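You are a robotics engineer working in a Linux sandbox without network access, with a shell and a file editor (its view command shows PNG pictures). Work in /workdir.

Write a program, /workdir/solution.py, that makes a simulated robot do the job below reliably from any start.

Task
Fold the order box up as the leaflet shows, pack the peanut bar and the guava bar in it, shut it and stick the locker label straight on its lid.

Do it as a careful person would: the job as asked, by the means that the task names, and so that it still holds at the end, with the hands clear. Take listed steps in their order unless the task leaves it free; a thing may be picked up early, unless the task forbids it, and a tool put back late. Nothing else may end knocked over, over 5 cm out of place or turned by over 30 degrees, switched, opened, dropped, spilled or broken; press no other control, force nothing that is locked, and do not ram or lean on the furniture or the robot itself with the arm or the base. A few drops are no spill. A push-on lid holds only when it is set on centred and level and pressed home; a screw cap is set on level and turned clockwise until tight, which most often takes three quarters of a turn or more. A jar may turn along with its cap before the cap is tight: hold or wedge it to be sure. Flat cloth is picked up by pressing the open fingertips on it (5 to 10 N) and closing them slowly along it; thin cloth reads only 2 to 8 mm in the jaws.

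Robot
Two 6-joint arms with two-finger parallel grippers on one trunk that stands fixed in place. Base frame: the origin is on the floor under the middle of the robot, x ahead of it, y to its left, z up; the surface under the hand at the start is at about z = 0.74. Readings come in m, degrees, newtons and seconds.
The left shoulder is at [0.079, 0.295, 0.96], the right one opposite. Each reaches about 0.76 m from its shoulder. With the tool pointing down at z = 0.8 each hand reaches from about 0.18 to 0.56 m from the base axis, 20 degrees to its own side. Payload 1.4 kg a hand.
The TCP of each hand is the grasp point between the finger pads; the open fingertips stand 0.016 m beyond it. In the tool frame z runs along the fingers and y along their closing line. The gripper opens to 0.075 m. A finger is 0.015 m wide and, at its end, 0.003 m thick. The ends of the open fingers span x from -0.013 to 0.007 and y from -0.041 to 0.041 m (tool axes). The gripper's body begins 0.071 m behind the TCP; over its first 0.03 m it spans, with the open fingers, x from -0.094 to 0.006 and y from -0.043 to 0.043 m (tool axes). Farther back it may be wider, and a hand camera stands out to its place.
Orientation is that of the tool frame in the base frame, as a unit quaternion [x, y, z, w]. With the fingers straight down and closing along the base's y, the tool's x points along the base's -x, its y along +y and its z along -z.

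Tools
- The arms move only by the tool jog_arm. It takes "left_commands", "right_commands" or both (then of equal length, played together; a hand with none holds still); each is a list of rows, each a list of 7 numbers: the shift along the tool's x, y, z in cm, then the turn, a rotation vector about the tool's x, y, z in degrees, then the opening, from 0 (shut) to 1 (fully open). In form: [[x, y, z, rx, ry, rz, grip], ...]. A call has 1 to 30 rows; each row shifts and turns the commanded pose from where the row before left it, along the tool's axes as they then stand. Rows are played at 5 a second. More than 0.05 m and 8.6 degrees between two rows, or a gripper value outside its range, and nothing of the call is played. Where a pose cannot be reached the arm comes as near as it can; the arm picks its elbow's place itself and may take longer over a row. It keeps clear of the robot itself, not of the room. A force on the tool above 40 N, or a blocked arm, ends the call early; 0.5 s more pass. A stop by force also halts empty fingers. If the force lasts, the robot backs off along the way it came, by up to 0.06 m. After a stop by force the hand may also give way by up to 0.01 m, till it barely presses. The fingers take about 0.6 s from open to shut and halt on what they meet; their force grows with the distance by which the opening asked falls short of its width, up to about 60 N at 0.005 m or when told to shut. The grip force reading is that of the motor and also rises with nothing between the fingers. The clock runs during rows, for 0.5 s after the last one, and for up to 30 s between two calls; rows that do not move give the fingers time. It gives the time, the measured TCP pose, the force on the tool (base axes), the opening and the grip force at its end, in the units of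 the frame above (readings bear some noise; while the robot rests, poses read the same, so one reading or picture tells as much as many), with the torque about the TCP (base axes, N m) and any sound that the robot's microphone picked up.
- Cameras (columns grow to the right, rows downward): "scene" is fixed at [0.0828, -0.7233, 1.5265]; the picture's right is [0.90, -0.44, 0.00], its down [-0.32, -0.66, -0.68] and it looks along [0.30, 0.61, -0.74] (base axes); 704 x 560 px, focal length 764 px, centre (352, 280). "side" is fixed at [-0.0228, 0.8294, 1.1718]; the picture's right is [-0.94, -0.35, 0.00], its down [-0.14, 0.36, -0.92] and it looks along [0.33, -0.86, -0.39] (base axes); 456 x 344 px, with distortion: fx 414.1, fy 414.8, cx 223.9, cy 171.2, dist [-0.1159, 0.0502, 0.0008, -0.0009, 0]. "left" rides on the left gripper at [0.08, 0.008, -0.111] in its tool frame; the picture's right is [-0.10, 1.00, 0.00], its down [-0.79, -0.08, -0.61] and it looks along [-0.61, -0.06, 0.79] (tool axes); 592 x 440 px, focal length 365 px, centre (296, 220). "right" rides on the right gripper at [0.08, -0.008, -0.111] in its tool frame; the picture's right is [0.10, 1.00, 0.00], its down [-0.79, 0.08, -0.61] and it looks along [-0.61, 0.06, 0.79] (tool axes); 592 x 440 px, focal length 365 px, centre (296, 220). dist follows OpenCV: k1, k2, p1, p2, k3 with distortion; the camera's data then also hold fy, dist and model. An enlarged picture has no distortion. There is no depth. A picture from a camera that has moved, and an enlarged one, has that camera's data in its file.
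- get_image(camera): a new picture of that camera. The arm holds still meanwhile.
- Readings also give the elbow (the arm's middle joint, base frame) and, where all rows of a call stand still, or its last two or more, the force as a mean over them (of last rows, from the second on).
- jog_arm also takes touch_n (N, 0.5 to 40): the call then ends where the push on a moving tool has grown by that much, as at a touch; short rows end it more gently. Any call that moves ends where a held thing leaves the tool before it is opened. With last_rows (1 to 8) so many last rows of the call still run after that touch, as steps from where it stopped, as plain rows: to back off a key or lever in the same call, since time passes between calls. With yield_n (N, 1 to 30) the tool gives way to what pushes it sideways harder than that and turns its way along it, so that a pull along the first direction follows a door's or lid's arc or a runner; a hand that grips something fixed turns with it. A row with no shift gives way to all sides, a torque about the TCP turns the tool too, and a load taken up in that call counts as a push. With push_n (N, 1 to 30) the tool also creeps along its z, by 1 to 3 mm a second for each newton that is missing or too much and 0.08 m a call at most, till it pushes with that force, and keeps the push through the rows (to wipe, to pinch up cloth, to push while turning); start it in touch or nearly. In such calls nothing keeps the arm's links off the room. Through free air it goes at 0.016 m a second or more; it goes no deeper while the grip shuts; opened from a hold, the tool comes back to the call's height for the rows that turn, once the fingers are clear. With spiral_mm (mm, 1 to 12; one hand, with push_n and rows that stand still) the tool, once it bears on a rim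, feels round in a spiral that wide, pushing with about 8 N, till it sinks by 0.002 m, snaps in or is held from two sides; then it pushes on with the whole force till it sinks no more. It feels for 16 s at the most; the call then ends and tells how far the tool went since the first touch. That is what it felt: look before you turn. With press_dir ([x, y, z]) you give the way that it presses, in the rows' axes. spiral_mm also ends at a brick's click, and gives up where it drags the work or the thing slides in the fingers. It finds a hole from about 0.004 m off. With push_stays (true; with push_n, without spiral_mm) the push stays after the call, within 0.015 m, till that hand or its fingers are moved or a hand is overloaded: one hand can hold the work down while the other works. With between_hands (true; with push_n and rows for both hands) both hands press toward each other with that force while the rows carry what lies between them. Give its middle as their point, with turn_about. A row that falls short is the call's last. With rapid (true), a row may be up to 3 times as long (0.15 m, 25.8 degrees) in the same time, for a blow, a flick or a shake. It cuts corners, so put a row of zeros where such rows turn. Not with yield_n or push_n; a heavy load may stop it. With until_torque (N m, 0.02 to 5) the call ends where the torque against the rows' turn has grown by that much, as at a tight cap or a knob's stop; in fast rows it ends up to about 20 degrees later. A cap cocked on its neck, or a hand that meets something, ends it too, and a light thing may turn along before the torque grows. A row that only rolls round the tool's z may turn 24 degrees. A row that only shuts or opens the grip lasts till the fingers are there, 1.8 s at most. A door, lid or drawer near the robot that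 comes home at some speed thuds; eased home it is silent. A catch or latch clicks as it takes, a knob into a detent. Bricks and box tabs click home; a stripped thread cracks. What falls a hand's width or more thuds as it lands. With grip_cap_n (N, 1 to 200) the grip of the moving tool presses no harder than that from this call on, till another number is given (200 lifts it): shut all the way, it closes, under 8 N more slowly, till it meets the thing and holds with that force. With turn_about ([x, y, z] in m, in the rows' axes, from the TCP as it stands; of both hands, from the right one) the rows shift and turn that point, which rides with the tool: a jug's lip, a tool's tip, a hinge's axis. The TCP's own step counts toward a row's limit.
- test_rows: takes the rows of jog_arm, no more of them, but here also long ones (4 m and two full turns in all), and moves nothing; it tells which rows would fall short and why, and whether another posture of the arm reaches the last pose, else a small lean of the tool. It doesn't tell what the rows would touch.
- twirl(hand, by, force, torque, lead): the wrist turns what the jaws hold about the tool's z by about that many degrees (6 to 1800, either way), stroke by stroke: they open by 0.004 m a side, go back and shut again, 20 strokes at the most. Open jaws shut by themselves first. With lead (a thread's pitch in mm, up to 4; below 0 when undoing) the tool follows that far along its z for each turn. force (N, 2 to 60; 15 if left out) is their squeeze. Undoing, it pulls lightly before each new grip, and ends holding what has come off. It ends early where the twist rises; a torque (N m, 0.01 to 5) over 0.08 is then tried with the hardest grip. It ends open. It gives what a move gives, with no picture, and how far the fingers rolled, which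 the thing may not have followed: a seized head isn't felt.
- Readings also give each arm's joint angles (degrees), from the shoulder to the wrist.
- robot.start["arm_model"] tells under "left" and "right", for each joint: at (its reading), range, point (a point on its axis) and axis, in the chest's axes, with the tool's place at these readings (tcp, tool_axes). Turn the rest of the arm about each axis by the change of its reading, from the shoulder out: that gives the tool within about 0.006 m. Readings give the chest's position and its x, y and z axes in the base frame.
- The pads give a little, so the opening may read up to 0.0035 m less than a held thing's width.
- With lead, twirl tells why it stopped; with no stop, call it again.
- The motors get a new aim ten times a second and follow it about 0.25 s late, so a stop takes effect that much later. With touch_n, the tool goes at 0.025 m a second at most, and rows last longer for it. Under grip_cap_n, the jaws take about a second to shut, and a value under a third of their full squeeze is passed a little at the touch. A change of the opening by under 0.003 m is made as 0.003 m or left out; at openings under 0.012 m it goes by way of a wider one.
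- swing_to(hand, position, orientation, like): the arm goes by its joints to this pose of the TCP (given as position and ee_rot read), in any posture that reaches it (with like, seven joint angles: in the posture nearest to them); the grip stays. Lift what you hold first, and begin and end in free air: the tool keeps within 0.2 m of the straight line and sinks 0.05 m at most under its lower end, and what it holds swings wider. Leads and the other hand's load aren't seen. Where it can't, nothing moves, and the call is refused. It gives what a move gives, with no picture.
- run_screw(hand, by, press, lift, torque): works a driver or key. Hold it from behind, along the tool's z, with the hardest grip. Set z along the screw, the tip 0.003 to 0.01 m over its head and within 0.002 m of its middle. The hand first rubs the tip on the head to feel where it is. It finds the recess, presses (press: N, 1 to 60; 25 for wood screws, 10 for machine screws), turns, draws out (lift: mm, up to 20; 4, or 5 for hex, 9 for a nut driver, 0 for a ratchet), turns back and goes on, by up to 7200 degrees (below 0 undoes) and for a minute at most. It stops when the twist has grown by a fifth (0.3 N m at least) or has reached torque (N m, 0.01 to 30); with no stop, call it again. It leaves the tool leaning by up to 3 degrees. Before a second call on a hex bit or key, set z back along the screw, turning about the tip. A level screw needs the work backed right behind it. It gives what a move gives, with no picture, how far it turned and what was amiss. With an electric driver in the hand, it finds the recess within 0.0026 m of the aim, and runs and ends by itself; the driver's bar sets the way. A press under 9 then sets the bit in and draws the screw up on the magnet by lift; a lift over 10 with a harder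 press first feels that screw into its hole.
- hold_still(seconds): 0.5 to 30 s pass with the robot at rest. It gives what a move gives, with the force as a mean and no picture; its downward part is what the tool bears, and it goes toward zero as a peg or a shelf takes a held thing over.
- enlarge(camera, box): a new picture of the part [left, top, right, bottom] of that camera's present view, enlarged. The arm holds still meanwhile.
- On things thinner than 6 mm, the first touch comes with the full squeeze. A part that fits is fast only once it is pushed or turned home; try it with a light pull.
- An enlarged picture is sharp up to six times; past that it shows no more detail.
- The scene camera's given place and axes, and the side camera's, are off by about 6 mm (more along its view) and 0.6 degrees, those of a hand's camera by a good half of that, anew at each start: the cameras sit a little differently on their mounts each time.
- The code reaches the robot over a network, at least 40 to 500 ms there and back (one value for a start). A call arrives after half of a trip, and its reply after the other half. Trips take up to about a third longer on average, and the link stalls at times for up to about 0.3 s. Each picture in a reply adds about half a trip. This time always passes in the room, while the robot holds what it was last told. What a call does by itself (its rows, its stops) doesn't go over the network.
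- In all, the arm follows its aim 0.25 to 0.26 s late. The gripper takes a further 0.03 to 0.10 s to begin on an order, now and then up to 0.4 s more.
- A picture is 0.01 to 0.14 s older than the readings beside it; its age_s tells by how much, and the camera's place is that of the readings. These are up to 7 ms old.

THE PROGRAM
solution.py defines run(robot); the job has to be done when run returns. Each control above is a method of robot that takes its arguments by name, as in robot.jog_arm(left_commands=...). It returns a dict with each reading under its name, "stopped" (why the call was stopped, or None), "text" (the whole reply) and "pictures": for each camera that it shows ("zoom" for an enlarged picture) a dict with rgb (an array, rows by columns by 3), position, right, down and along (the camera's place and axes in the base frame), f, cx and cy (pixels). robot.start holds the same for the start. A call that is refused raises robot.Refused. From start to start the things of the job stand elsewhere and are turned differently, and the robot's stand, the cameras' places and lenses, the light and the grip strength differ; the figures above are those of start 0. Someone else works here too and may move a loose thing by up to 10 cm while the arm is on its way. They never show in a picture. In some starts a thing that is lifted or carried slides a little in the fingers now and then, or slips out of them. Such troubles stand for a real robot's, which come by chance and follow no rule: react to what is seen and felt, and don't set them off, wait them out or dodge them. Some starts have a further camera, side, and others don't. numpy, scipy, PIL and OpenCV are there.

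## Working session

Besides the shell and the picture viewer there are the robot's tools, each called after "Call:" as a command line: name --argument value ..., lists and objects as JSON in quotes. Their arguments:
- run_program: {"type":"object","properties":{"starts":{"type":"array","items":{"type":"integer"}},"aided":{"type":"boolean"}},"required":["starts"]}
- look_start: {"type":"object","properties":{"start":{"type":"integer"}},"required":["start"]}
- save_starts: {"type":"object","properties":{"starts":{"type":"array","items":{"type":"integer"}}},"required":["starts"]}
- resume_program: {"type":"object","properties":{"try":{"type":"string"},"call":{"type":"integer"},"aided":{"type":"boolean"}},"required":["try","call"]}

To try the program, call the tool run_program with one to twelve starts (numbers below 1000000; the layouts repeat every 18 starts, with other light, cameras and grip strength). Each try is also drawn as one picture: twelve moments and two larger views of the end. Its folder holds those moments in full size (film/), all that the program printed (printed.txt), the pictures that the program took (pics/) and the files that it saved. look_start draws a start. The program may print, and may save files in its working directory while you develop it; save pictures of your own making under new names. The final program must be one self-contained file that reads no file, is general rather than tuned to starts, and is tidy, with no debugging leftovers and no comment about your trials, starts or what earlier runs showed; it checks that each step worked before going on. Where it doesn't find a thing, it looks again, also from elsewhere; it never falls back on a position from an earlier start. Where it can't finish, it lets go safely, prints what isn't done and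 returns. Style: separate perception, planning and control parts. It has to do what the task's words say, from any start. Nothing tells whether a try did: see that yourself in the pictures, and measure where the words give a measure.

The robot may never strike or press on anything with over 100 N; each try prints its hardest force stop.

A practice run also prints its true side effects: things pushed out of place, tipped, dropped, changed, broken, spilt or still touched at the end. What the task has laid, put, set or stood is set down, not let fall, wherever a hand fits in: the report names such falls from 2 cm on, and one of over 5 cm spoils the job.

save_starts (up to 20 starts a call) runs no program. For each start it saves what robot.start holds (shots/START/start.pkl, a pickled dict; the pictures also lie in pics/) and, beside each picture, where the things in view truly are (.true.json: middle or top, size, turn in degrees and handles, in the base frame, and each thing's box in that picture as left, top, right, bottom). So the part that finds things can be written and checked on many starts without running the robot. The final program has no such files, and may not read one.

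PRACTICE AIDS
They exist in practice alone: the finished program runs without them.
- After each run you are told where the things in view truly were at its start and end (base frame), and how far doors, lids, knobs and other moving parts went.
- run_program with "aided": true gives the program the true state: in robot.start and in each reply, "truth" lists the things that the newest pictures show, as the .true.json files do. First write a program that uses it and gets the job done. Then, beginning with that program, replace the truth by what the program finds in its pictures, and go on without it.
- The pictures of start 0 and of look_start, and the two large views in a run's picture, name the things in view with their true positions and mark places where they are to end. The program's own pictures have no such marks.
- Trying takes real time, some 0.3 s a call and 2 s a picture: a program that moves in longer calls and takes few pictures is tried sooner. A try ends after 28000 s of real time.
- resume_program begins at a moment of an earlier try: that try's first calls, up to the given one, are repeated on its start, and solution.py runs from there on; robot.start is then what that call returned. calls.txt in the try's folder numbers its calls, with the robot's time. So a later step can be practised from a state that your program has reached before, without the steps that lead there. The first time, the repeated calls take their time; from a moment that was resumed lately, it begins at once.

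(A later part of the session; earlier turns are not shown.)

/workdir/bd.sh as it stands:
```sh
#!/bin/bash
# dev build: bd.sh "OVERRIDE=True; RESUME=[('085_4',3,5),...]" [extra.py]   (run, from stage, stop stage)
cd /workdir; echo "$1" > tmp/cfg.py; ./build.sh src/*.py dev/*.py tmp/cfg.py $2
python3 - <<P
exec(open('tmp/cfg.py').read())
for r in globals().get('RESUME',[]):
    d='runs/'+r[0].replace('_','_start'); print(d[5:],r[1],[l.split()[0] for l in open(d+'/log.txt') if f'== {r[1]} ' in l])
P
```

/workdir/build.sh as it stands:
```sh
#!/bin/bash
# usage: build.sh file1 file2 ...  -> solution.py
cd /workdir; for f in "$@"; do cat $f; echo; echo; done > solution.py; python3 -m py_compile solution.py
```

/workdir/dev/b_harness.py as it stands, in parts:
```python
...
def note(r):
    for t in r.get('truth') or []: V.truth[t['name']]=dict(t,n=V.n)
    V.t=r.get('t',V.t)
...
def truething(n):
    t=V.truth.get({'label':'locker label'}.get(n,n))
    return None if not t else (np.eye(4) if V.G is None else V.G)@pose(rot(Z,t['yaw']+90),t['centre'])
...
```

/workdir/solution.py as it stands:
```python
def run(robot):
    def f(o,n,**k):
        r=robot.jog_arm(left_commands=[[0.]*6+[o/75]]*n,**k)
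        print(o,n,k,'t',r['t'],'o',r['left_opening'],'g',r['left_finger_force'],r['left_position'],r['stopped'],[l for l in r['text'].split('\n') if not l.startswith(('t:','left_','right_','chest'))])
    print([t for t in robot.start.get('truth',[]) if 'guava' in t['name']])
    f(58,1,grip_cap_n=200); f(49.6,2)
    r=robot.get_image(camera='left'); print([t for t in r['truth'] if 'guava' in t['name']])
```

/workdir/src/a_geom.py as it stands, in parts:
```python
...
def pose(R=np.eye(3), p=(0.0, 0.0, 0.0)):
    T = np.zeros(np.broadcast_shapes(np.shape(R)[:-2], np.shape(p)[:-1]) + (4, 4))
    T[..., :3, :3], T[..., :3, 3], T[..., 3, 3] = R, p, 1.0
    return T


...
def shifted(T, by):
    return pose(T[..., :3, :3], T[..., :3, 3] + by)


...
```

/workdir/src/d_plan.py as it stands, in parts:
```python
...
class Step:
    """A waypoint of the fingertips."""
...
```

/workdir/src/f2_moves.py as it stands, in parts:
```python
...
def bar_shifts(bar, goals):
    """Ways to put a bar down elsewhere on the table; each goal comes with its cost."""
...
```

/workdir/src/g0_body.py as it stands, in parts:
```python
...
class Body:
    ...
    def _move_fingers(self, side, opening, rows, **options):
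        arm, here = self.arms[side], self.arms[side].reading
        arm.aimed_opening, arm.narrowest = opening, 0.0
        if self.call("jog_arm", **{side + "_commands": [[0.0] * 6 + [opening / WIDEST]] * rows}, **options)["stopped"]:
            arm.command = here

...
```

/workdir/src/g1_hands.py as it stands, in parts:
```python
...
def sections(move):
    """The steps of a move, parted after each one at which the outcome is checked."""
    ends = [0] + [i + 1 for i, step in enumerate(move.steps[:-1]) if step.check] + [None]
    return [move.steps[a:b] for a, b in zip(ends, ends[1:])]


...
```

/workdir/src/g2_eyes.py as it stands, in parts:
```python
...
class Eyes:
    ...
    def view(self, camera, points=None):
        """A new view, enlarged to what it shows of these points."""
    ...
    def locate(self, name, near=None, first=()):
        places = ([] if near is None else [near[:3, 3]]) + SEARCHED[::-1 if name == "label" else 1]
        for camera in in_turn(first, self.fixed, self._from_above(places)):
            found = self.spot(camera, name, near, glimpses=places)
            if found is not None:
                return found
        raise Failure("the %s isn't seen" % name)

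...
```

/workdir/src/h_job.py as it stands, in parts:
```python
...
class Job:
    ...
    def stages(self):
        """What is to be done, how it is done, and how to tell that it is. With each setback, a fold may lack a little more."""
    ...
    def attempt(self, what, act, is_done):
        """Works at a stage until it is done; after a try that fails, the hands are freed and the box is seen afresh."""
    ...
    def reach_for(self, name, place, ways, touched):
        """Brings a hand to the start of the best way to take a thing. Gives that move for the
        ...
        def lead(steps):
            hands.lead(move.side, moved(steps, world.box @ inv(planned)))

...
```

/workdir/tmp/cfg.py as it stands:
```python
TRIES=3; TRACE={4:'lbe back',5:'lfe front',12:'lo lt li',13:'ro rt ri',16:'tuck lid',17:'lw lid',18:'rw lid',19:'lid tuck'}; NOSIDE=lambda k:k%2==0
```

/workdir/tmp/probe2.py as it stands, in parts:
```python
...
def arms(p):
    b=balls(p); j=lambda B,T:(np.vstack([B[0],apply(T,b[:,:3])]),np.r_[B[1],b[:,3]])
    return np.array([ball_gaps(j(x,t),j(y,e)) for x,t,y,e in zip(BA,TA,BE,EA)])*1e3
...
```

```bash
cd /workdir; cat > exp/e70.py <<'E'
import pickle
def run(robot):
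    def f(o,n=1,**k):
        t=T[0]; r=robot.jog_arm(left_commands=[[0.]*6+[o/75]]*n,**k); T[0]=r['t']
        return r['left_opening']*1e3,r['t']-t
    T=[0]; out=[]
    for rep in range(14):
        for d in (0.3,0.6,1,1.5,2,2.6,3.05,3.3,3.6,4,5,6,7,8.4,12,20):
            f(75); a=f(62); b=f(62-d); c=f(62-d,2); out.append((d,a,b,c))
    pickle.dump(out,open('out.pkl','wb'))
E
cp exp/e70.py solution.py
```

```text
(no output)
```

Call:
run_program --starts '[157]' --aided true

```text
start 157: the program ran to its end; ended at 995 s after 896 calls; force stops 0; side effects: none; picture: runs/121_start157/film.png
truly, at the start (base frame, m): order box middle [0.394, -0.121, 0.741], turned -113.0 degrees; peanut bar middle [0.315, 0.206, 0.748], turned -56.0 degrees; order box inside top [0.398, -0.123, 0.743], turned -113.0 degrees; guava bar middle [0.545, 0.093, 0.748], turned -110.0 degrees; locker label middle [0.522, -0.417, 0.815], turned -103.0 degrees; order box right outer wall middle [0.346, -0.234, 0.741], turned to -0.0 degrees (shut 90.0, open 0.0); order box left front ear middle [0.361, 0.017, 0.741], turned to -0.0 degrees (shut 90.0, open 0.0); order box right wall top middle [0.334, -0.264, 0.741], turned to 0.0 degrees (shut 90.0, open 0.0); order box right front ear middle [0.272, -0.194, 0.741], turned to -0.0 degrees (shut 90.0, open 0.0); order box right inner wall middle [0.321, -0.293, 0.741], turned to 0.0 degrees (shut 90.0, open 0.0); order box right back ear middle [0.427, -0.26, 0.741], turned to 0.0 degrees (shut 90.0, open 0.0); order box front wall middle [0.316, -0.088, 0.741], turned to 0.0 degrees (shut 90.0, open 0.0); order box left outer wall middle [0.442, -0.009, 0.741], turned to -0.0 degrees (shut 90.0,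 open 0.0); order box left wall top middle [0.454, 0.021, 0.741], turned to 0.0 degrees (shut 90.0, open 0.0); order box back wall middle [0.473, -0.155, 0.741], turned to -0.0 degrees (shut 90.0, open 0.0); order box left inner wall middle [0.467, 0.051, 0.741], turned to 0.0 degrees (shut 90.0, open 0.0)
truly, at the end (base frame, m): order box middle [0.394, -0.121, 0.741], turned -113.0 degrees; peanut bar middle [0.315, 0.206, 0.748], turned -56.0 degrees; order box inside top [0.398, -0.123, 0.743], turned -113.0 degrees; guava bar middle [0.545, 0.093, 0.748], turned -110.0 degrees; locker label middle [0.522, -0.417, 0.815], turned -103.0 degrees; order box right outer wall middle [0.346, -0.234, 0.741], turned to -0.0 degrees (shut 90.0, open 0.0); order box left front ear middle [0.361, 0.017, 0.741], turned to -0.0 degrees (shut 90.0, open 0.0); order box right wall top middle [0.334, -0.264, 0.741], turned to 0.0 degrees (shut 90.0, open 0.0); order box right front ear middle [0.272, -0.194, 0.741], turned to -0.0 degrees (shut 90.0, open 0.0); order box right inner wall middle [0.321, -0.293, 0.741], turned to 0.0 degrees (shut 90.0, open 0.0); order box right back ear middle [0.427, -0.26, 0.741], turned to 0.0 degrees (shut 90.0, open 0.0); order box front wall middle [0.316, -0.088, 0.741], turned to 0.0 degrees (shut 90.0, open 0.0); order box left outer wall middle [0.442, -0.009, 0.741], turned to -0.0 degrees (shut 90.0, open 0.0); order box left wall top middle [0.454, 0.021, 0.741], turned to 0.0 degrees (shut 90.0, open 0.0); order box back wall middle [0.473, -0.155, 0.741], turned to -0.0 degrees (shut 90.0, open 0.0); order box left inner wall middle [0.467, 0.051, 0.741], turned to 0.0 degrees (shut 90.0, open 0.0)
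truly, parts that move: order box right outer wall turns from 90 (shut) to 0 (open) degrees: -0 at the start, -0 to -0 on the way, -0 at the end; order box left front ear turns from 90 (shut) to 0 (open) degrees: -0 at the start, -0 to -0 on the way, -0 at the end; order box right wall top turns from 90 (shut) to 0 (open) degrees: 0 at the start, 0 to 0 on the way, 0 at the end; order box right front ear turns from 90 (shut) to 0 (open) degrees: -0 at the start, -0 to -0 on the way, -0 at the end; order box right inner wall turns from 90 (shut) to 0 (open) degrees: 0 at the start, 0 to 0 on the way, 0 at the end; order box right back ear turns from 90 (shut) to 0 (open) degrees: 0 at the start, 0 to 0 on the way, 0 at the end; order box front wall turns from 90 (shut) to 0 (open) degrees: 0 at the start, 0 to 0 on the way, 0 at the end; order box left outer wall turns from 90 (shut) to 0 (open) degrees: -0 at the start, -0 to -0 on the way, -0 at the end
```

```bash
cd /workdir && python3 - <<'E'
import pickle,glob,numpy as np
o=pickle.load(open(glob.glob('runs/121_start*/out.pkl')[0],'rb'))
a=np.array([x[1][0]-62 for x in o]); print('75->62',np.histogram(a,np.arange(-3.25,3.3,.5))[0])
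for d in sorted({x[0] for x in o}):
    print(d,' '.join('%.1f>%.1f>%.1f'%(x[1][0]-62,x[2][0]-62+d,x[3][0]-62+d) for x in o if x[0]==d)[:150].replace('0.','.'))
E
```

```text
75->62 [  0   0   0   0   0   0 224   0   0   0   0   0   0]
0.3 .1>.4>.4 .1>.4>.4 .1>.4>.4 .1>.4>.4 .1>.4>.4 .1>.4>.4 .1>.4>.4 .1>.4>.4 .1>.4>.4 .1>.4>.4 .1>.4>.4 .1>.4>.4 .1>.
0.6 .1>.7>.7 .1>.7>.7 .1>.7>.7 .1>.7>.7 .1>.7>.7 .1>.7>.7 .1>.7>.7 .1>.7>.7 .1>.7>.7 .1>.7>.7 .1>.7>.7 .1>.7>.7 .1>.
1 .1>1.1>1.1 .1>1.1>1.1 .1>1.1>1.1 .1>1.1>1.1 .1>1.1>1.1 .1>1.1>1.1 .1>1.1>1.1 .1>1.1>1.1 .1>1.1>1.1 .1>1.1>1.1 .1>1.1>1.1 .1>1.1>1.1 .1>1.
1.5 .1>1.6>1.6 .1>1.6>1.6 .1>1.6>1.6 .1>1.6>1.6 .1>1.6>1.6 .1>1.6>1.6 .1>1.6>1.6 .1>1.6>1.6 .1>1.6>1.6 .1>1.6>1.6 .1>1.6>1.6 .1>1.6>1.6 .1>1.
2 .1>-1.0>-1.0 .1>-1.0>-1.0 .1>-1.0>-1.0 .1>-1.0>-1.0 .1>-1.0>-1.0 .1>-1.0>-1.0 .1>-1.0>-1.0 .1>-1.0>-1.0 .1>-1.0>-1.0 .1>-1.0>-1.0 .1>-1.0>-
2.6 .1>-.4>-.4 .1>-.4>-.4 .1>-.4>-.4 .1>-.4>-.4 .1>-.4>-.4 .1>-.4>-.4 .1>-.4>-.4 .1>-.4>-.4 .1>-.4>-.4 .1>-.4>-.4 .1>-.4>-
3.05 .1>.0>.0 .1>.0>.0 .1>.0>.0 .1>.0>.0 .1>.0>.0 .1>.0>.0 .1>.0>.0 .1>.0>.0 .1>.0>.0 .1>.0>.0 .1>.0>.0 .1>.0>.0 .1>.
3.3 .1>.3>.3 .1>.3>.3 .1>.3>.3 .1>.3>.3 .1>.3>.3 .1>.3>.3 .1>.3>.3 .1>.3>.3 .1>.3>.3 .1>.3>.3 .1>.3>.3 .1>.3>.3 .1>.
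3.6 .1>-.5>-.5 .1>-.5>-.5 .1>-.5>-.5 .1>-.5>-.5 .1>-.5>-.5 .1>-.5>-.5 .1>-.5>-.5 .1>-.5>-.5 .1>-.5>-.5 .1>-.5>-.5 .1>-.5>-
4 .1>-.1>-.1 .1>-.1>-.1 .1>-.1>-.1 .1>-.1>-.1 .1>-.1>-.1 .1>-.1>-.1 .1>-.1>-.1 .1>-.1>-.1 .1>-.1>-.1 .1>-.1>-.1 .1>-.1>-
5 .1>.0>.0 .1>.0>.0 .1>.0>.0 .1>.0>.0 .1>.0>.0 .1>.0>.0 .1>.0>.0 .1>.0>.0 .1>.0>.0 .1>.0>.0 .1>.0>.0 .1>.0>.0 .1>.
6 .1>.0>.0 .1>.0>.0 .1>.0>.0 .1>.0>.0 .1>.0>.0 .1>.0>.0 .1>.0>.0 .1>.0>.0 .1>.0>.0 .1>.0>.0 .1>.0>.0 .1>.0>.0 .1>.
7 .1>.0>.0 .1>.0>.0 .1>.0>.0 .1>.0>.0 .1>.0>.0 .1>.0>.0 .1>.0>.0 .1>.0>.0 .1>.0>.0 .1>.0>.0 .1>.0>.0 .1>.0>.0 .1>.
8.4 .1>.5>.5 .1>.5>.5 .1>.5>.5 .1>.5>.5 .1>.5>.5 .1>.5>.5 .1>.5>.5 .1>.5>.5 .1>.5>.5 .1>.5>.5 .1>.5>.5 .1>.5>.5 .1>.
12 .1>-.1>-.1 .1>-.1>-.1 .1>-.1>-.1 .1>-.1>-.1 .1>-.1>-.1 .1>-.1>-.1 .1>-.1>-.1 .1>-.1>-.1 .1>-.1>-.1 .1>-.1>-.1 .1>-.1>-
20 .1>-.1>-.1 .1>-.1>-.1 .1>-.1>-.1 .1>-.1>-.1 .1>-.1>-.1 .1>-.1>-.1 .1>-.1>-.1 .1>-.1>-.1 .1>-.1>-.1 .1>-.1>-.1 .1>-.1>-
```

```bash
cd /workdir; python3 - <<'E'
import pickle,glob,numpy as np
o=pickle.load(open(glob.glob('runs/121_start*/out.pkl')[0],'rb'))
print('a',np.histogram([x[1][1] for x in o],np.arange(.75,2.3,.1))[0])
for d in (1,3.05,5,8.4,20): print(d,' '.join('%.1f'%x[2][1] for x in o if x[0]==d),'|',' '.join('%.1f'%x[3][1] for x in o if x[0]==d))
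print([ (x[0],round(x[2][0],1),round(x[3][0],1)) for x in o if abs(x[2][0]-x[3][0])>.05])
E
cat > solution.py <<'E'
def run(robot):
    def f(o,n,**k):
        r=robot.jog_arm(left_commands=[[0.]*6+[o/75]]*n,**k)
        print(o,n,k,'t',r['t'],'o',r['left_opening'],'g',r['left_finger_force'],r['left_position'],bool(r['stopped']))
    f(62,1,grip_cap_n=200); f(53.6,2)
E
```

```text
a [  0  11   8 152  44   6   1   2   0   0   0   0   0   0   0]
1 0.9 1.0 0.9 0.9 0.9 0.9 0.9 0.9 0.9 0.9 1.0 0.9 0.9 0.9 | 1.2 1.1 1.1 1.1 1.1 1.2 1.1 1.1 1.2 1.1 1.1 1.2 1.1 1.1
3.05 1.4 1.4 1.4 1.4 0.9 1.5 1.5 1.4 1.4 0.9 0.9 0.9 0.9 1.4 | 1.2 1.1 1.1 1.1 1.1 1.1 1.1 1.2 1.1 1.2 1.2 1.1 1.1 1.2
5 1.1 0.9 0.9 1.1 1.1 0.9 1.2 1.3 1.1 1.1 0.9 0.9 0.9 1.1 | 1.1 1.1 1.1 1.2 1.1 1.2 1.1 1.1 1.2 1.1 1.1 1.1 1.1 1.1
8.4 1.2 1.1 0.9 0.9 0.9 1.1 1.1 0.9 1.1 1.1 1.1 1.2 1.1 1.2 | 1.1 1.2 1.2 1.1 1.1 1.1 1.2 1.1 1.1 1.1 1.1 1.1 1.1 1.1
20 1.2 1.3 1.1 1.1 1.1 1.1 1.4 1.1 1.1 1.1 1.1 1.2 1.1 1.2 | 1.1 1.1 1.1 1.1 1.1 1.1 1.1 1.1 1.1 1.1 1.1 1.1 1.1 1.1
[]
```

Call:
resume_program --try "119_start157" --call 84

```text
start 157: the program ran to its end; ended at 140 s after 2 calls; force stops 0; side effects: none; picture: runs/122_start157/film.png
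truly, at the start (base frame, m): order box middle [0.394, -0.121, 0.741], turned -113.0 degrees; peanut bar middle [0.315, 0.206, 0.748], turned -56.0 degrees; order box inside top [0.398, -0.123, 0.743], turned -113.0 degrees; guava bar middle [0.545, 0.093, 0.748], turned -110.0 degrees; locker label middle [0.522, -0.417, 0.815], turned -103.0 degrees; order box right outer wall middle [0.346, -0.234, 0.741], turned to -0.0 degrees (shut 90.0, open 0.0); order box left front ear middle [0.361, 0.017, 0.741], turned to -0.0 degrees (shut 90.0, open 0.0); order box right wall top middle [0.334, -0.264, 0.741], turned to 0.0 degrees (shut 90.0, open 0.0); order box right front ear middle [0.272, -0.194, 0.741], turned to -0.0 degrees (shut 90.0, open 0.0); order box right inner wall middle [0.321, -0.293, 0.741], turned to 0.0 degrees (shut 90.0, open 0.0); order box right back ear middle [0.427, -0.26, 0.741], turned to 0.0 degrees (shut 90.0, open 0.0); order box front wall middle [0.316, -0.088, 0.741], turned to 0.0 degrees (shut 90.0, open 0.0); order box left outer wall middle [0.442, -0.009, 0.741], turned to -0.0 degrees (shut 90.0, open 0.0); order box left wall top middle [0.454, 0.021, 0.741], turned to 0.0 degrees (shut 90.0, open 0.0); order box back wall middle [0.473, -0.155, 0.741], turned to -0.0 degrees (shut 90.0, open 0.0); order box left inner wall middle [0.467, 0.051, 0.741], turned to 0.0 degrees (shut 90.0, open 0.0)
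truly, at the end (base frame, m): order box middle [0.394, -0.121, 0.741], turned -113.0 degrees; peanut bar middle [0.4, 0.366, 0.748], turned -89.0 degrees; order box inside top [0.398, -0.123, 0.743], turned -113.0 degrees; guava bar middle [0.545, 0.093, 0.748], turned -110.0 degrees; locker label middle [0.522, -0.417, 0.815], turned -103.0 degrees; order box left inner wall middle [0.467, 0.051, 0.741], turned to 0.0 degrees (shut 90.0, open 0.0); order box left wall top middle [0.454, 0.021, 0.741], turned to 0.0 degrees (shut 90.0, open 0.0); order box left outer wall middle [0.442, -0.009, 0.741], turned to -0.0 degrees (shut 90.0, open 0.0); order box left back ear middle [0.516, -0.048, 0.741], turned to 0.0 degrees (shut 90.0, open 0.0); order box left front ear middle [0.361, 0.017, 0.741], turned to -0.0 degrees (shut 90.0, open 0.0); order box left lid wing middle [0.591, -0.093, 0.741], turned to 0.0 degrees (shut 90.0, open 0.0); order box right outer wall middle [0.346, -0.234, 0.741], turned to -0.0 degrees (shut 90.0, open 0.0); order box right wall top middle [0.334, -0.264, 0.741], turned to 0.0 degrees (shut 90.0, open 0.0); order box right back ear middle [0.427, -0.26, 0.741], turned to 0.0 degrees (shut 90.0, open 0.0); order box right inner wall middle [0.321, -0.293, 0.741], turned to 0.0 degrees (shut 90.0, open 0.0); order box right front ear middle [0.272, -0.194, 0.741], turned to -0.0 degrees (shut 90.0, open 0.0)
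truly, parts that move: order box right outer wall turns from 90 (shut) to 0 (open) degrees: -0 at the start, -0 to -0 on the way, -0 at the end; order box left front ear turns from 90 (shut) to 0 (open) degrees: -0 at the start, -0 to -0 on the way, -0 at the end; order box right wall top turns from 90 (shut) to 0 (open) degrees: 0 at the start, 0 to 0 on the way, 0 at the end; order box right front ear turns from 90 (shut) to 0 (open) degrees: -0 at the start, -0 to -0 on the way, -0 at the end; order box right inner wall turns from 90 (shut) to 0 (open) degrees: 0 at the start, 0 to 0 on the way, 0 at the end; order box right back ear turns from 90 (shut) to 0 (open) degrees: 0 at the start, 0 to 0 on the way, 0 at the end; order box front wall turns from 90 (shut) to 0 (open) degrees: 0 at the start, 0 to 0 on the way, 0 at the end; order box left outer wall turns from 90 (shut) to 0 (open) degrees: -0 at the start, -0 to -0 on the way, -0 at the end
62 1 {'grip_cap_n': 200} t 138.2 o 0.0621 g 0.0 [0.5408, 0.0978, 0.7585] False
53.6 2 {} t 139.6 o 0.0541 g 0.0 [0.5416, 0.0974, 0.7585] False
```

```bash
cd /workdir && ls exp | tail -12 | tr '\n' ' '; for r in 110 113; do echo "== $r"; d=$(ls -d runs/${r}_start* | head -1); sed -n '/^def main(job)/,$p' $d/solution.py | tail -16 | cut -c1-230; grep -h " X " runs/${r}_start*/log.txt | cut -d' ' -f4- | cut -c1-170 | head -14; done
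```

```text
e63.py e64.py e65.py e66.py e67.py e68.py e7.py e70.py e8.py e9.py flatfit.py lab.py == 110
        return r[side+'_opening']*1e3,r[side+'_finger_force'],r['t']-t,bool(r['stopped'])
    for _ in range(3):
        move,w.bars[name]=job.reach_for(name,w.bars[name],ways,[name]); taking,laying=sections(move); side=move.side; a=h.arms[side]
        h.lead(side,taking[:3]); job.eyes.view(side)
        if np.linalg.norm((truething(name)-w.bars[name])[:2,3])<.009: break
        h.lead(side,taking[1::-1]); w.bars[name]=job.eyes.locate(name,w.bars[name])
    for pre,ask,n in ((58,51.6,50),(58,51.2,50),(64,51,30)):
        o=[]
        for i in range(n):
            b._move_fingers(side,pre*MM,1); c=a.command; b._move_fingers(side,ask*MM,2); st=c is not a.command
            o.append('%.1f/%.1f%s'%(a.opening*1e3,a.grip,'!'*st))
            if st: h.lead(side,[Step(taking[2].tip,a.aimed_opening)])
        log('X',ask,rr((a.tip-a.aim)[:3,3]*1e3),' '.join(o))
    g([75]*2)


51.6 4,2,-0 52.1/0.3 52.1/0.2 52.1/0.1 52.1/0.1 52.1/0.1 52.1/0.1 52.1/0.0 51.3/0.6 51.3/0.6 51.6/0.6 51.6/1.1 51.8/0.7 52.1/0.4 52.1/0.1 52.1/0.6 52.1/0.1 52.1/0.0 52.1/
51.2 4,1,-0 51.3/0.0 51.3/0.2 51.3/0.1 51.3/0.0 51.3/0.0 51.3/0.1 51.3/0.1 51.3/0.0 51.3/0.1 51.3/0.0 51.3/0.0 51.3/0.1 51.3/0.0 51.3/0.1 51.3/0.0 51.3/0.1 51.3/0.0 51.3/
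51 4,2,-0 51.3/0.1 51.3/0.1 51.3/0.1 51.3/0.1 51.3/0.1 51.3/0.1 51.3/0.1 51.3/0.0 51.3/0.0 51.3/0.0 51.3/0.1 51.3/0.1 51.3/0.1 51.3/0.0 51.3/0.1 51.3/0.0 51.3/0.0 51.3/0.
51.6 -3,-1,-2 52.1/0.2 51.8/0.1 51.8/1.0 51.8/0.6 51.8/0.1 51.5/0.3 51.8/0.6 51.8/0.6 51.8/0.7 51.5/0.6 51.8/1.2 51.8/0.8 51.8/0.8 51.8/0.9 51.8/0.8 52.1/0.2 51.8/0.1 51.
51.2 -3,-1,-3 51.0/0.1 51.5/0.0 51.2/0.1 51.0/0.3 50.7/0.0 51.5/0.1 51.0/0.2 50.7/0.0 51.2/0.0 51.0/0.0 51.5/0.0 51.0/0.1 51.5/0.0 51.2/0.4 51.0/0.1 51.5/0.3 51.5/0.1 51.
51 -6,-3,-2 51.0/0.1 51.5/0.7 51.2/0.1 50.7/0.3 50.7/0.0 51.5/0.1 51.0/0.0 50.7/0.1 51.5/0.2 51.0/0.1 50.4/0.1 51.0/0.1 50.4/0.0 51.0/0.1 51.5/0.1 51.0/0.1 51.2/0.1 50.7/
51.6 0,1,-2 52.2/0.2 51.3/1.2 51.3/0.2 51.6/0.7 51.6/0.6 51.9/0.9 51.9/0.6 51.9/0.2 51.9/0.1 51.9/0.1 51.9/0.1 51.9/0.1 51.9/0.4 51.9/0.1 51.9/0.0 51.9/0.2 51.9/0.0 51.9/
51.2 -0,1,-2 51.3/1.3 51.6/0.1 51.6/0.1 51.6/0.0 51.6/0.1 51.6/0.1 51.6/0.1 51.6/0.0 51.6/0.1 51.6/0.1 51.6/0.0 51.6/0.1 51.6/0.1 51.6/0.1 51.6/0.1 51.6/0.1 51.6/0.1 51.6
51 -0,1,-2 50.8/0.1 50.8/0.0 50.8/0.0 50.8/0.1 50.8/0.1 50.8/0.1 50.8/0.1 50.8/0.0 50.8/0.1 50.8/0.0 50.8/0.0 50.8/0.1 50.8/0.1 50.8/0.1 50.8/0.1 50.8/0.0 50.8/0.1 50.8/0
51.6 -0,1,-1 51.2/0.0 51.2/0.0 51.2/0.0 51.2/0.2 51.2/0.1 51.2/0.0 51.2/0.1 51.2/0.1 51.2/0.0 51.2/0.0 51.2/0.0 51.2/0.1 51.2/0.0 51.2/0.0 51.2/0.0 51.2/0.1 51.2/0.0 51.2
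51.2 -0,1,-1 51.2/0.1 51.2/0.0 51.2/0.0 51.2/0.1 51.2/0.0 51.2/0.1 51.2/0.0 51.2/0.0 51.2/0.0 51.2/0.1 51.2/0.1 51.2/0.1 51.2/0.1 51.2/0.1 51.2/0.0 51.2/0.1 51.2/0.0 51.2
51 -0,1,-1 51.2/0.1 51.2/0.0 51.2/0.1 51.2/0.1 51.2/0.1 51.2/0.1 51.2/0.1 51.2/0.1 51.2/0.1 51.2/0.0 51.2/0.1 51.2/0.0 51.2/0.1 51.2/0.0 51.2/0.1 51.2/0.1 51.2/0.0 51.2/0
== 113
        M=dict(A=lambda:(g([W+6]),g([W-2.4]*2)),B=lambda:(g([W+6]),nap(g([W-2.4],dx=.1))),C=lambda:(g([W+6]),g([W-2.4]*6,dx=.1)),
               D=lambda:(g([W+6]),g([W+.8]),g([W-2.4]*2)),E=lambda:(g([W+6]),g([*np.linspace(W+5,W-2.4,10)]+[W-2.4]*4,dx=.1)),
               G=lambda:(g([W+6],8),g([W-2.4]*2)),J=lambda:(g([W+6]),g([W-2.4]+[W-1.2]*5,dx=.1)),K=lambda:(g([75]),nap(g([W-2.4],dx=.1))))
        for k in range(12):
            o=[]
            for tag in 'KBCDEJAG'[:8 if k>5 else 6]:
                r=M[tag]()[-1]; b.call('hold_still',seconds=.5); r+='>%.1f/%.1f'%(a.opening*1e3,a.grip); r+='>'+g([a.aimed_opening*1e3]*2,dx=.05).split('(')[0]; o.append(tag+r)
                if a.grip<.5: W-=3.5; o.append('W%.1f'%W)
                g([W+10]*2)
                if tag=='G': g([W+10],200)
                if '!' in r: h.lead(side,[Step(taking[2].tip,a.aimed_opening)])
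            log('X',name[0],' '.join(o))
            if W<40: break
        g([75]*2); h.lead(side,taking[1::-1])


g K49.7/5.4!(1.7)>49.4/5.7>49.4/5.6 B49.4/6.5!(1.1)>49.4/7.2>49.4/6.9 C50.0/4.4(1.7)>50.0/3.6>50.0/3.7 D49.1/6.6!(1.1)>49.4/6.5>49.4/6.8 E50.0/4.5(3.4)>50.0/3.6>50.0/4.0 
g K49.7/5.4!(1.6)>49.7/5.3>49.7/5.1 B49.4/6.1!(1.3)>49.4/6.7>49.4/6.5 C50.2/4.8(1.8)>50.2/4.2>50.2/4.4 D49.7/5.7!(1.5)>49.7/5.5>49.7/6.0 E49.7/5.1(3.4)>49.7/4.9>49.7/4.9 
g K47.3/35.9(0.8)>49.7/0.0>49.7/0.0! W48.5 B46.4/4.3(1.3)>46.4/4.1>46.4/3.8 C45.9/6.4!(1.6)>45.9/6.3>45.9/6.4 D46.4/3.8(0.9)>46.4/3.2>46.4/3.7 E46.2/4.8(3.3)>45.9/4.8>45.
g K46.4/3.4(1.2)>46.4/3.9>46.4/3.3 B45.6/6.5!(1.5)>45.6/6.2>45.6/6.1 C45.6/5.9!(1.4)>45.6/5.6>45.6/5.5 D45.6/5.4!(1.4)>45.6/5.4>45.6/5.4 E46.2/3.3!(4.1)>46.2/3.0>46.2/3.4
g K46.2/6.0(0.8)>45.9/6.4>46.2/6.0! B46.7/3.8(1.2)>46.7/3.7>46.7/3.8 C45.6/6.5!(1.6)>45.6/6.3>45.6/6.2 D45.9/5.1!(1.5)>45.6/5.3>45.6/5.5 E46.2/4.3!(3.6)>46.2/3.9>46.2/3.4
g K45.9/5.9!(1.6)>45.9/5.2>45.9/5.5! B46.4/3.6(1.2)>46.4/3.4>46.4/3.7 C45.6/6.8!(1.6)>45.6/6.4>45.6/6.3 D45.6/5.4!(1.4)>45.6/4.7>45.6/6.1 E46.2/3.7(3.4)>46.2/4.1>46.2/3.7
g K45.9/5.2!(2.0)>45.9/5.1>45.9/5.0 B46.2/3.3(0.8)>46.2/3.3>46.2/3.5 C45.6/5.4!(1.5)>45.6/5.5>45.6/5.5 D45.6/5.4!(1.5)>45.6/5.3>45.6/5.0 E46.2/3.5(3.3)>46.2/3.8>46.2/3.5 
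g K46.4/3.8(0.8)>46.4/3.0>46.4/3.4 B45.4/7.0!(1.5)>45.4/6.4>45.4/7.1 C45.6/6.2(1.7)>45.6/6.2>45.6/5.5 D45.4/7.2!(1.6)>45.4/6.6>45.4/6.7 E46.2/3.5!(3.3)>46.2/3.9>46.2/3.2 
g K46.4/3.0(1.2)>46.4/3.9>46.4/3.4 B45.6/5.9!(1.5)>45.6/5.7>45.6/5.7 C45.6/5.8!(1.8)>45.6/6.2>45.6/5.1 D46.4/3.7(0.9)>46.2/3.6>46.2/3.4 E46.2/4.0(3.4)>46.2/3.9>46.2/4.1 J
g K46.4/3.4(1.2)>46.4/3.4>46.4/3.1 B45.6/6.2!(1.5)>45.6/6.8>45.6/6.3 C45.6/5.6!(1.5)>45.6/5.5>45.6/5.5 D45.4/6.8(1.0)>45.4/7.1>45.4/6.5 E46.2/4.0!(3.3)>46.2/3.8>46.2/4.1 
g K46.4/3.7(1.3)>46.4/3.4>46.4/3.4 B45.6/6.2(0.8)>45.6/5.4>45.6/5.7 C45.6/6.4!(1.6)>45.6/6.2>45.6/6.2 D45.6/5.3!(1.5)>45.6/5.4>45.6/5.2 E46.4/3.7(3.3)>46.2/3.6>46.2/3.2 J
g K46.4/3.2(0.8)>46.4/3.3>46.4/4.0 B45.6/5.5!(1.5)>45.6/5.6>45.6/5.6 C46.2/3.8(1.8)>46.2/3.8>46.2/3.6 D45.4/6.7!(1.8)>45.4/6.6>45.4/6.7 E46.2/3.8!(3.3)>46.2/3.8>46.2/4.0 
p K49.7/0.1!(1.7)>49.7/0.0>49.7/0.0 W48.5 B46.2/3.6!(1.7)>46.2/3.6>46.2/3.0 C46.7/3.2(1.8)>46.7/2.8>46.7/2.4 D45.6/7.6(1.0)>45.6/7.2>45.6/7.6 E46.2/5.4(3.3)>46.2/4.8>46.2
p K45.6/7.5!(1.7)>45.6/7.7>45.6/7.4 B46.4/2.6(0.8)>46.4/2.5>46.4/2.5 C46.2/2.8!(2.3)>46.2/3.5>46.2/3.3 D46.7/4.0(0.9)>46.4/3.5>46.4/3.1 E46.4/4.1(3.3)>46.2/3.9>46.2/4.3 J
```

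```bash
cd /workdir && python3 - <<'E'
import glob,re,collections
for r in (116,117):
  for f in sorted(glob.glob(f'runs/{r}_start*/log.txt')):
    for l in open(f):
        if ' X ' not in l: continue
        w=l.split()[3:]; g=[x for x in w if ':' in x]
        if not g or (r==116 and w[2]!='47'): continue
        v=[re.match(r'([\d.]+):([\d.]+)/([\d.]+)(!?)\(([\d.]+)',x).groups() for x in g]
        c=collections.Counter(round(float(x[1])-float(x[2])/12.5) for x in v if float(x[2])>.5)
        print(r,' '.join(w[:3]),len(g),'!',sum(x[3]=='!' for x in v),dict(sorted(c.items())),'last',' '.join(x.split(':')[1] for x in g[-2:]))
E
```

```text
116 p 8 47 3 ! 0 {47: 3} last 47.5/7.2(1.8) 47.8/6.3(1.6)
116 p 8 47 5 ! 0 {48: 1, 49: 4} last 49.5/9.3(2.2) 49.9/6.4(2.2)
116 p 8 47 13 ! 0 {49: 10, 50: 3} last 49.9/5.3(1.5) 49.6/6.7(2.3)
116 p 8 47 12 ! 0 {49: 5, 50: 7} last 50.2/5.5(1.7) 49.8/7.5(1.7)
116 p 8 47 5 ! 0 {50: 5} last 50.4/5.2(1.7) 50.1/6.3(1.6)
116 p 8 47 5 ! 0 {48: 2, 49: 2, 50: 1} last 49.2/9.5(1.9) 50.1/5.0(1.6)
117 p 8 47 250 ! 0 {48: 15, 49: 156, 50: 68, 51: 11} last 49.9/6.4(1.9) 49.9/6.0(1.9)
117 g 8 47 128 ! 1 {46: 1, 47: 17, 48: 93, 49: 16} last 46.4/3.3(2.5) 48.8/0.1(1.7)
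117 p 8 47 250 ! 0 {46: 2, 47: 1, 48: 16, 49: 190, 50: 41} last 49.6/6.3(1.9) 49.6/6.6(1.7)
117 g 8 47 3 ! 0 {47: 1, 49: 1} last 47.6/10.7(1.5) 46.4/0.1(1.6)
117 p 5 48 94 ! 0 {47: 1, 48: 3, 49: 40, 50: 48, 51: 1} last 48.1/0.8(1.9) 49.1/0.1(1.9)
117 g 5 48 49 ! 1 {48: 2, 49: 27, 50: 19} last 50.1/4.2(1.8) 48.4/0.1!(3.2)
117 p 5 47 250 ! 0 {45: 3, 46: 17, 47: 8, 48: 10, 49: 151, 50: 60, 51: 1} last 46.9/3.5(1.5) 45.9/6.8(1.5)
117 g 5 47 250 ! 0 {46: 7, 47: 3, 48: 30, 49: 179, 50: 27, 51: 4} last 46.5/1.7(1.6) 45.9/3.2(1.7)
117 p 5 47 250 ! 0 {47: 1, 48: 4, 49: 60, 50: 181, 51: 4} last 50.0/6.5(1.6) 50.3/5.7(1.4)
117 g 5 47 45 ! 1 {46: 3, 47: 14, 48: 8, 49: 15, 50: 4} last 46.1/1.3(1.4) 47.9/0.1(1.7)
117 p 5 48 250 ! 0 {47: 1, 48: 1, 49: 157, 50: 91} last 49.7/7.4(1.6) 49.9/5.3(1.6)
117 g 5 48 42 ! 1 {48: 2, 49: 28, 50: 11} last 49.9/4.1(1.4) 48.1/0.1!(2.2)
```

```bash
cd /workdir; cat > exp/e71.py <<'E'
def main(job):
    job.attempt(*job.stages()[0]); V.stage=0; w,h=job.world,job.hands; b=h.body; R=np.random.default_rng(V.key)
    def ways(bar):
        m=bar_shifts(bar,[(0,bar)]); return [replace(x,cost=x.cost+3*(x.note[0]!=(-30,0))) for x in m]
    ask=PLAN[int(os.getcwd().split('start')[-1])]
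    for name in ('guava bar','peanut bar'):
        try:
            for _ in range(3):
                move,w.bars[name]=job.reach_for(name,w.bars[name],ways,[name]); taking,laying=sections(move); side=move.side; a=h.arms[side]
                h.lead(side,taking[:3]); job.eyes.view(side)
                if np.linalg.norm((truething(name)-w.bars[name])[:2,3])<.009: break
                h.lead(side,taking[1::-1]); w.bars[name]=job.eyes.locate(name,w.bars[name])
        except Failure as e: log('X skip',name,e); continue
        o=[]; dead=0
        for i in range(200):
            h.lead(side,[Step(shifted(taking[2].tip@pose(rot(Z,R.uniform(-1,1)),(0,R.uniform(-.002,.002),0)),R.uniform(-.001,.004)*Z),(ask+6)*MM)])
            b._move_fingers(side,(ask+3)*MM,1); q=a.opening*1e3; c=a.command; t=V.t; b._move_fingers(side,ask*MM,2); st=c is not a.command
            o.append('%.1f:%.1f/%.1f%s(%.1f)'%(q,a.opening*1e3,a.grip,'!'*st,V.t-t))
            dead=dead+1 if a.grip<.4 else 0
            if dead>4: break
        log('X',name[0],0,ask,' '.join(o))
        b._move_fingers(side,.075,2); h.lead(side,taking[1::-1])
E
./bd.sh "TRIES=3; PLAN={116:50,126:50,131:50,118:50,128:51,120:51}" exp/e71.py; cat > tmp/gs.py <<'E'
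import glob,re,collections,sys
for f in sorted(glob.glob(f'runs/{sys.argv[1]}_start*/log.txt')):
    for l in open(f):
        if ' X ' not in l: continue
        w=l.split()[3:]; g=[x for x in w if ':' in x]
        if not g: print(l); continue
        v=[re.match(r'([\d.]+):([\d.]+)/([\d.]+)(!?)\(([\d.]+)',x).groups() for x in g]
        c=collections.Counter(round(float(x[1])-float(x[2])/12.5) for x in v if float(x[2])>.5)
        print(f.split('start')[1][:3],' '.join(w[:3]),len(g),'!',sum(x[3]=='!' for x in v),dict(sorted(c.items())),'last',' '.join(g[-7:-3]))
E
```

```text
(no output)
```

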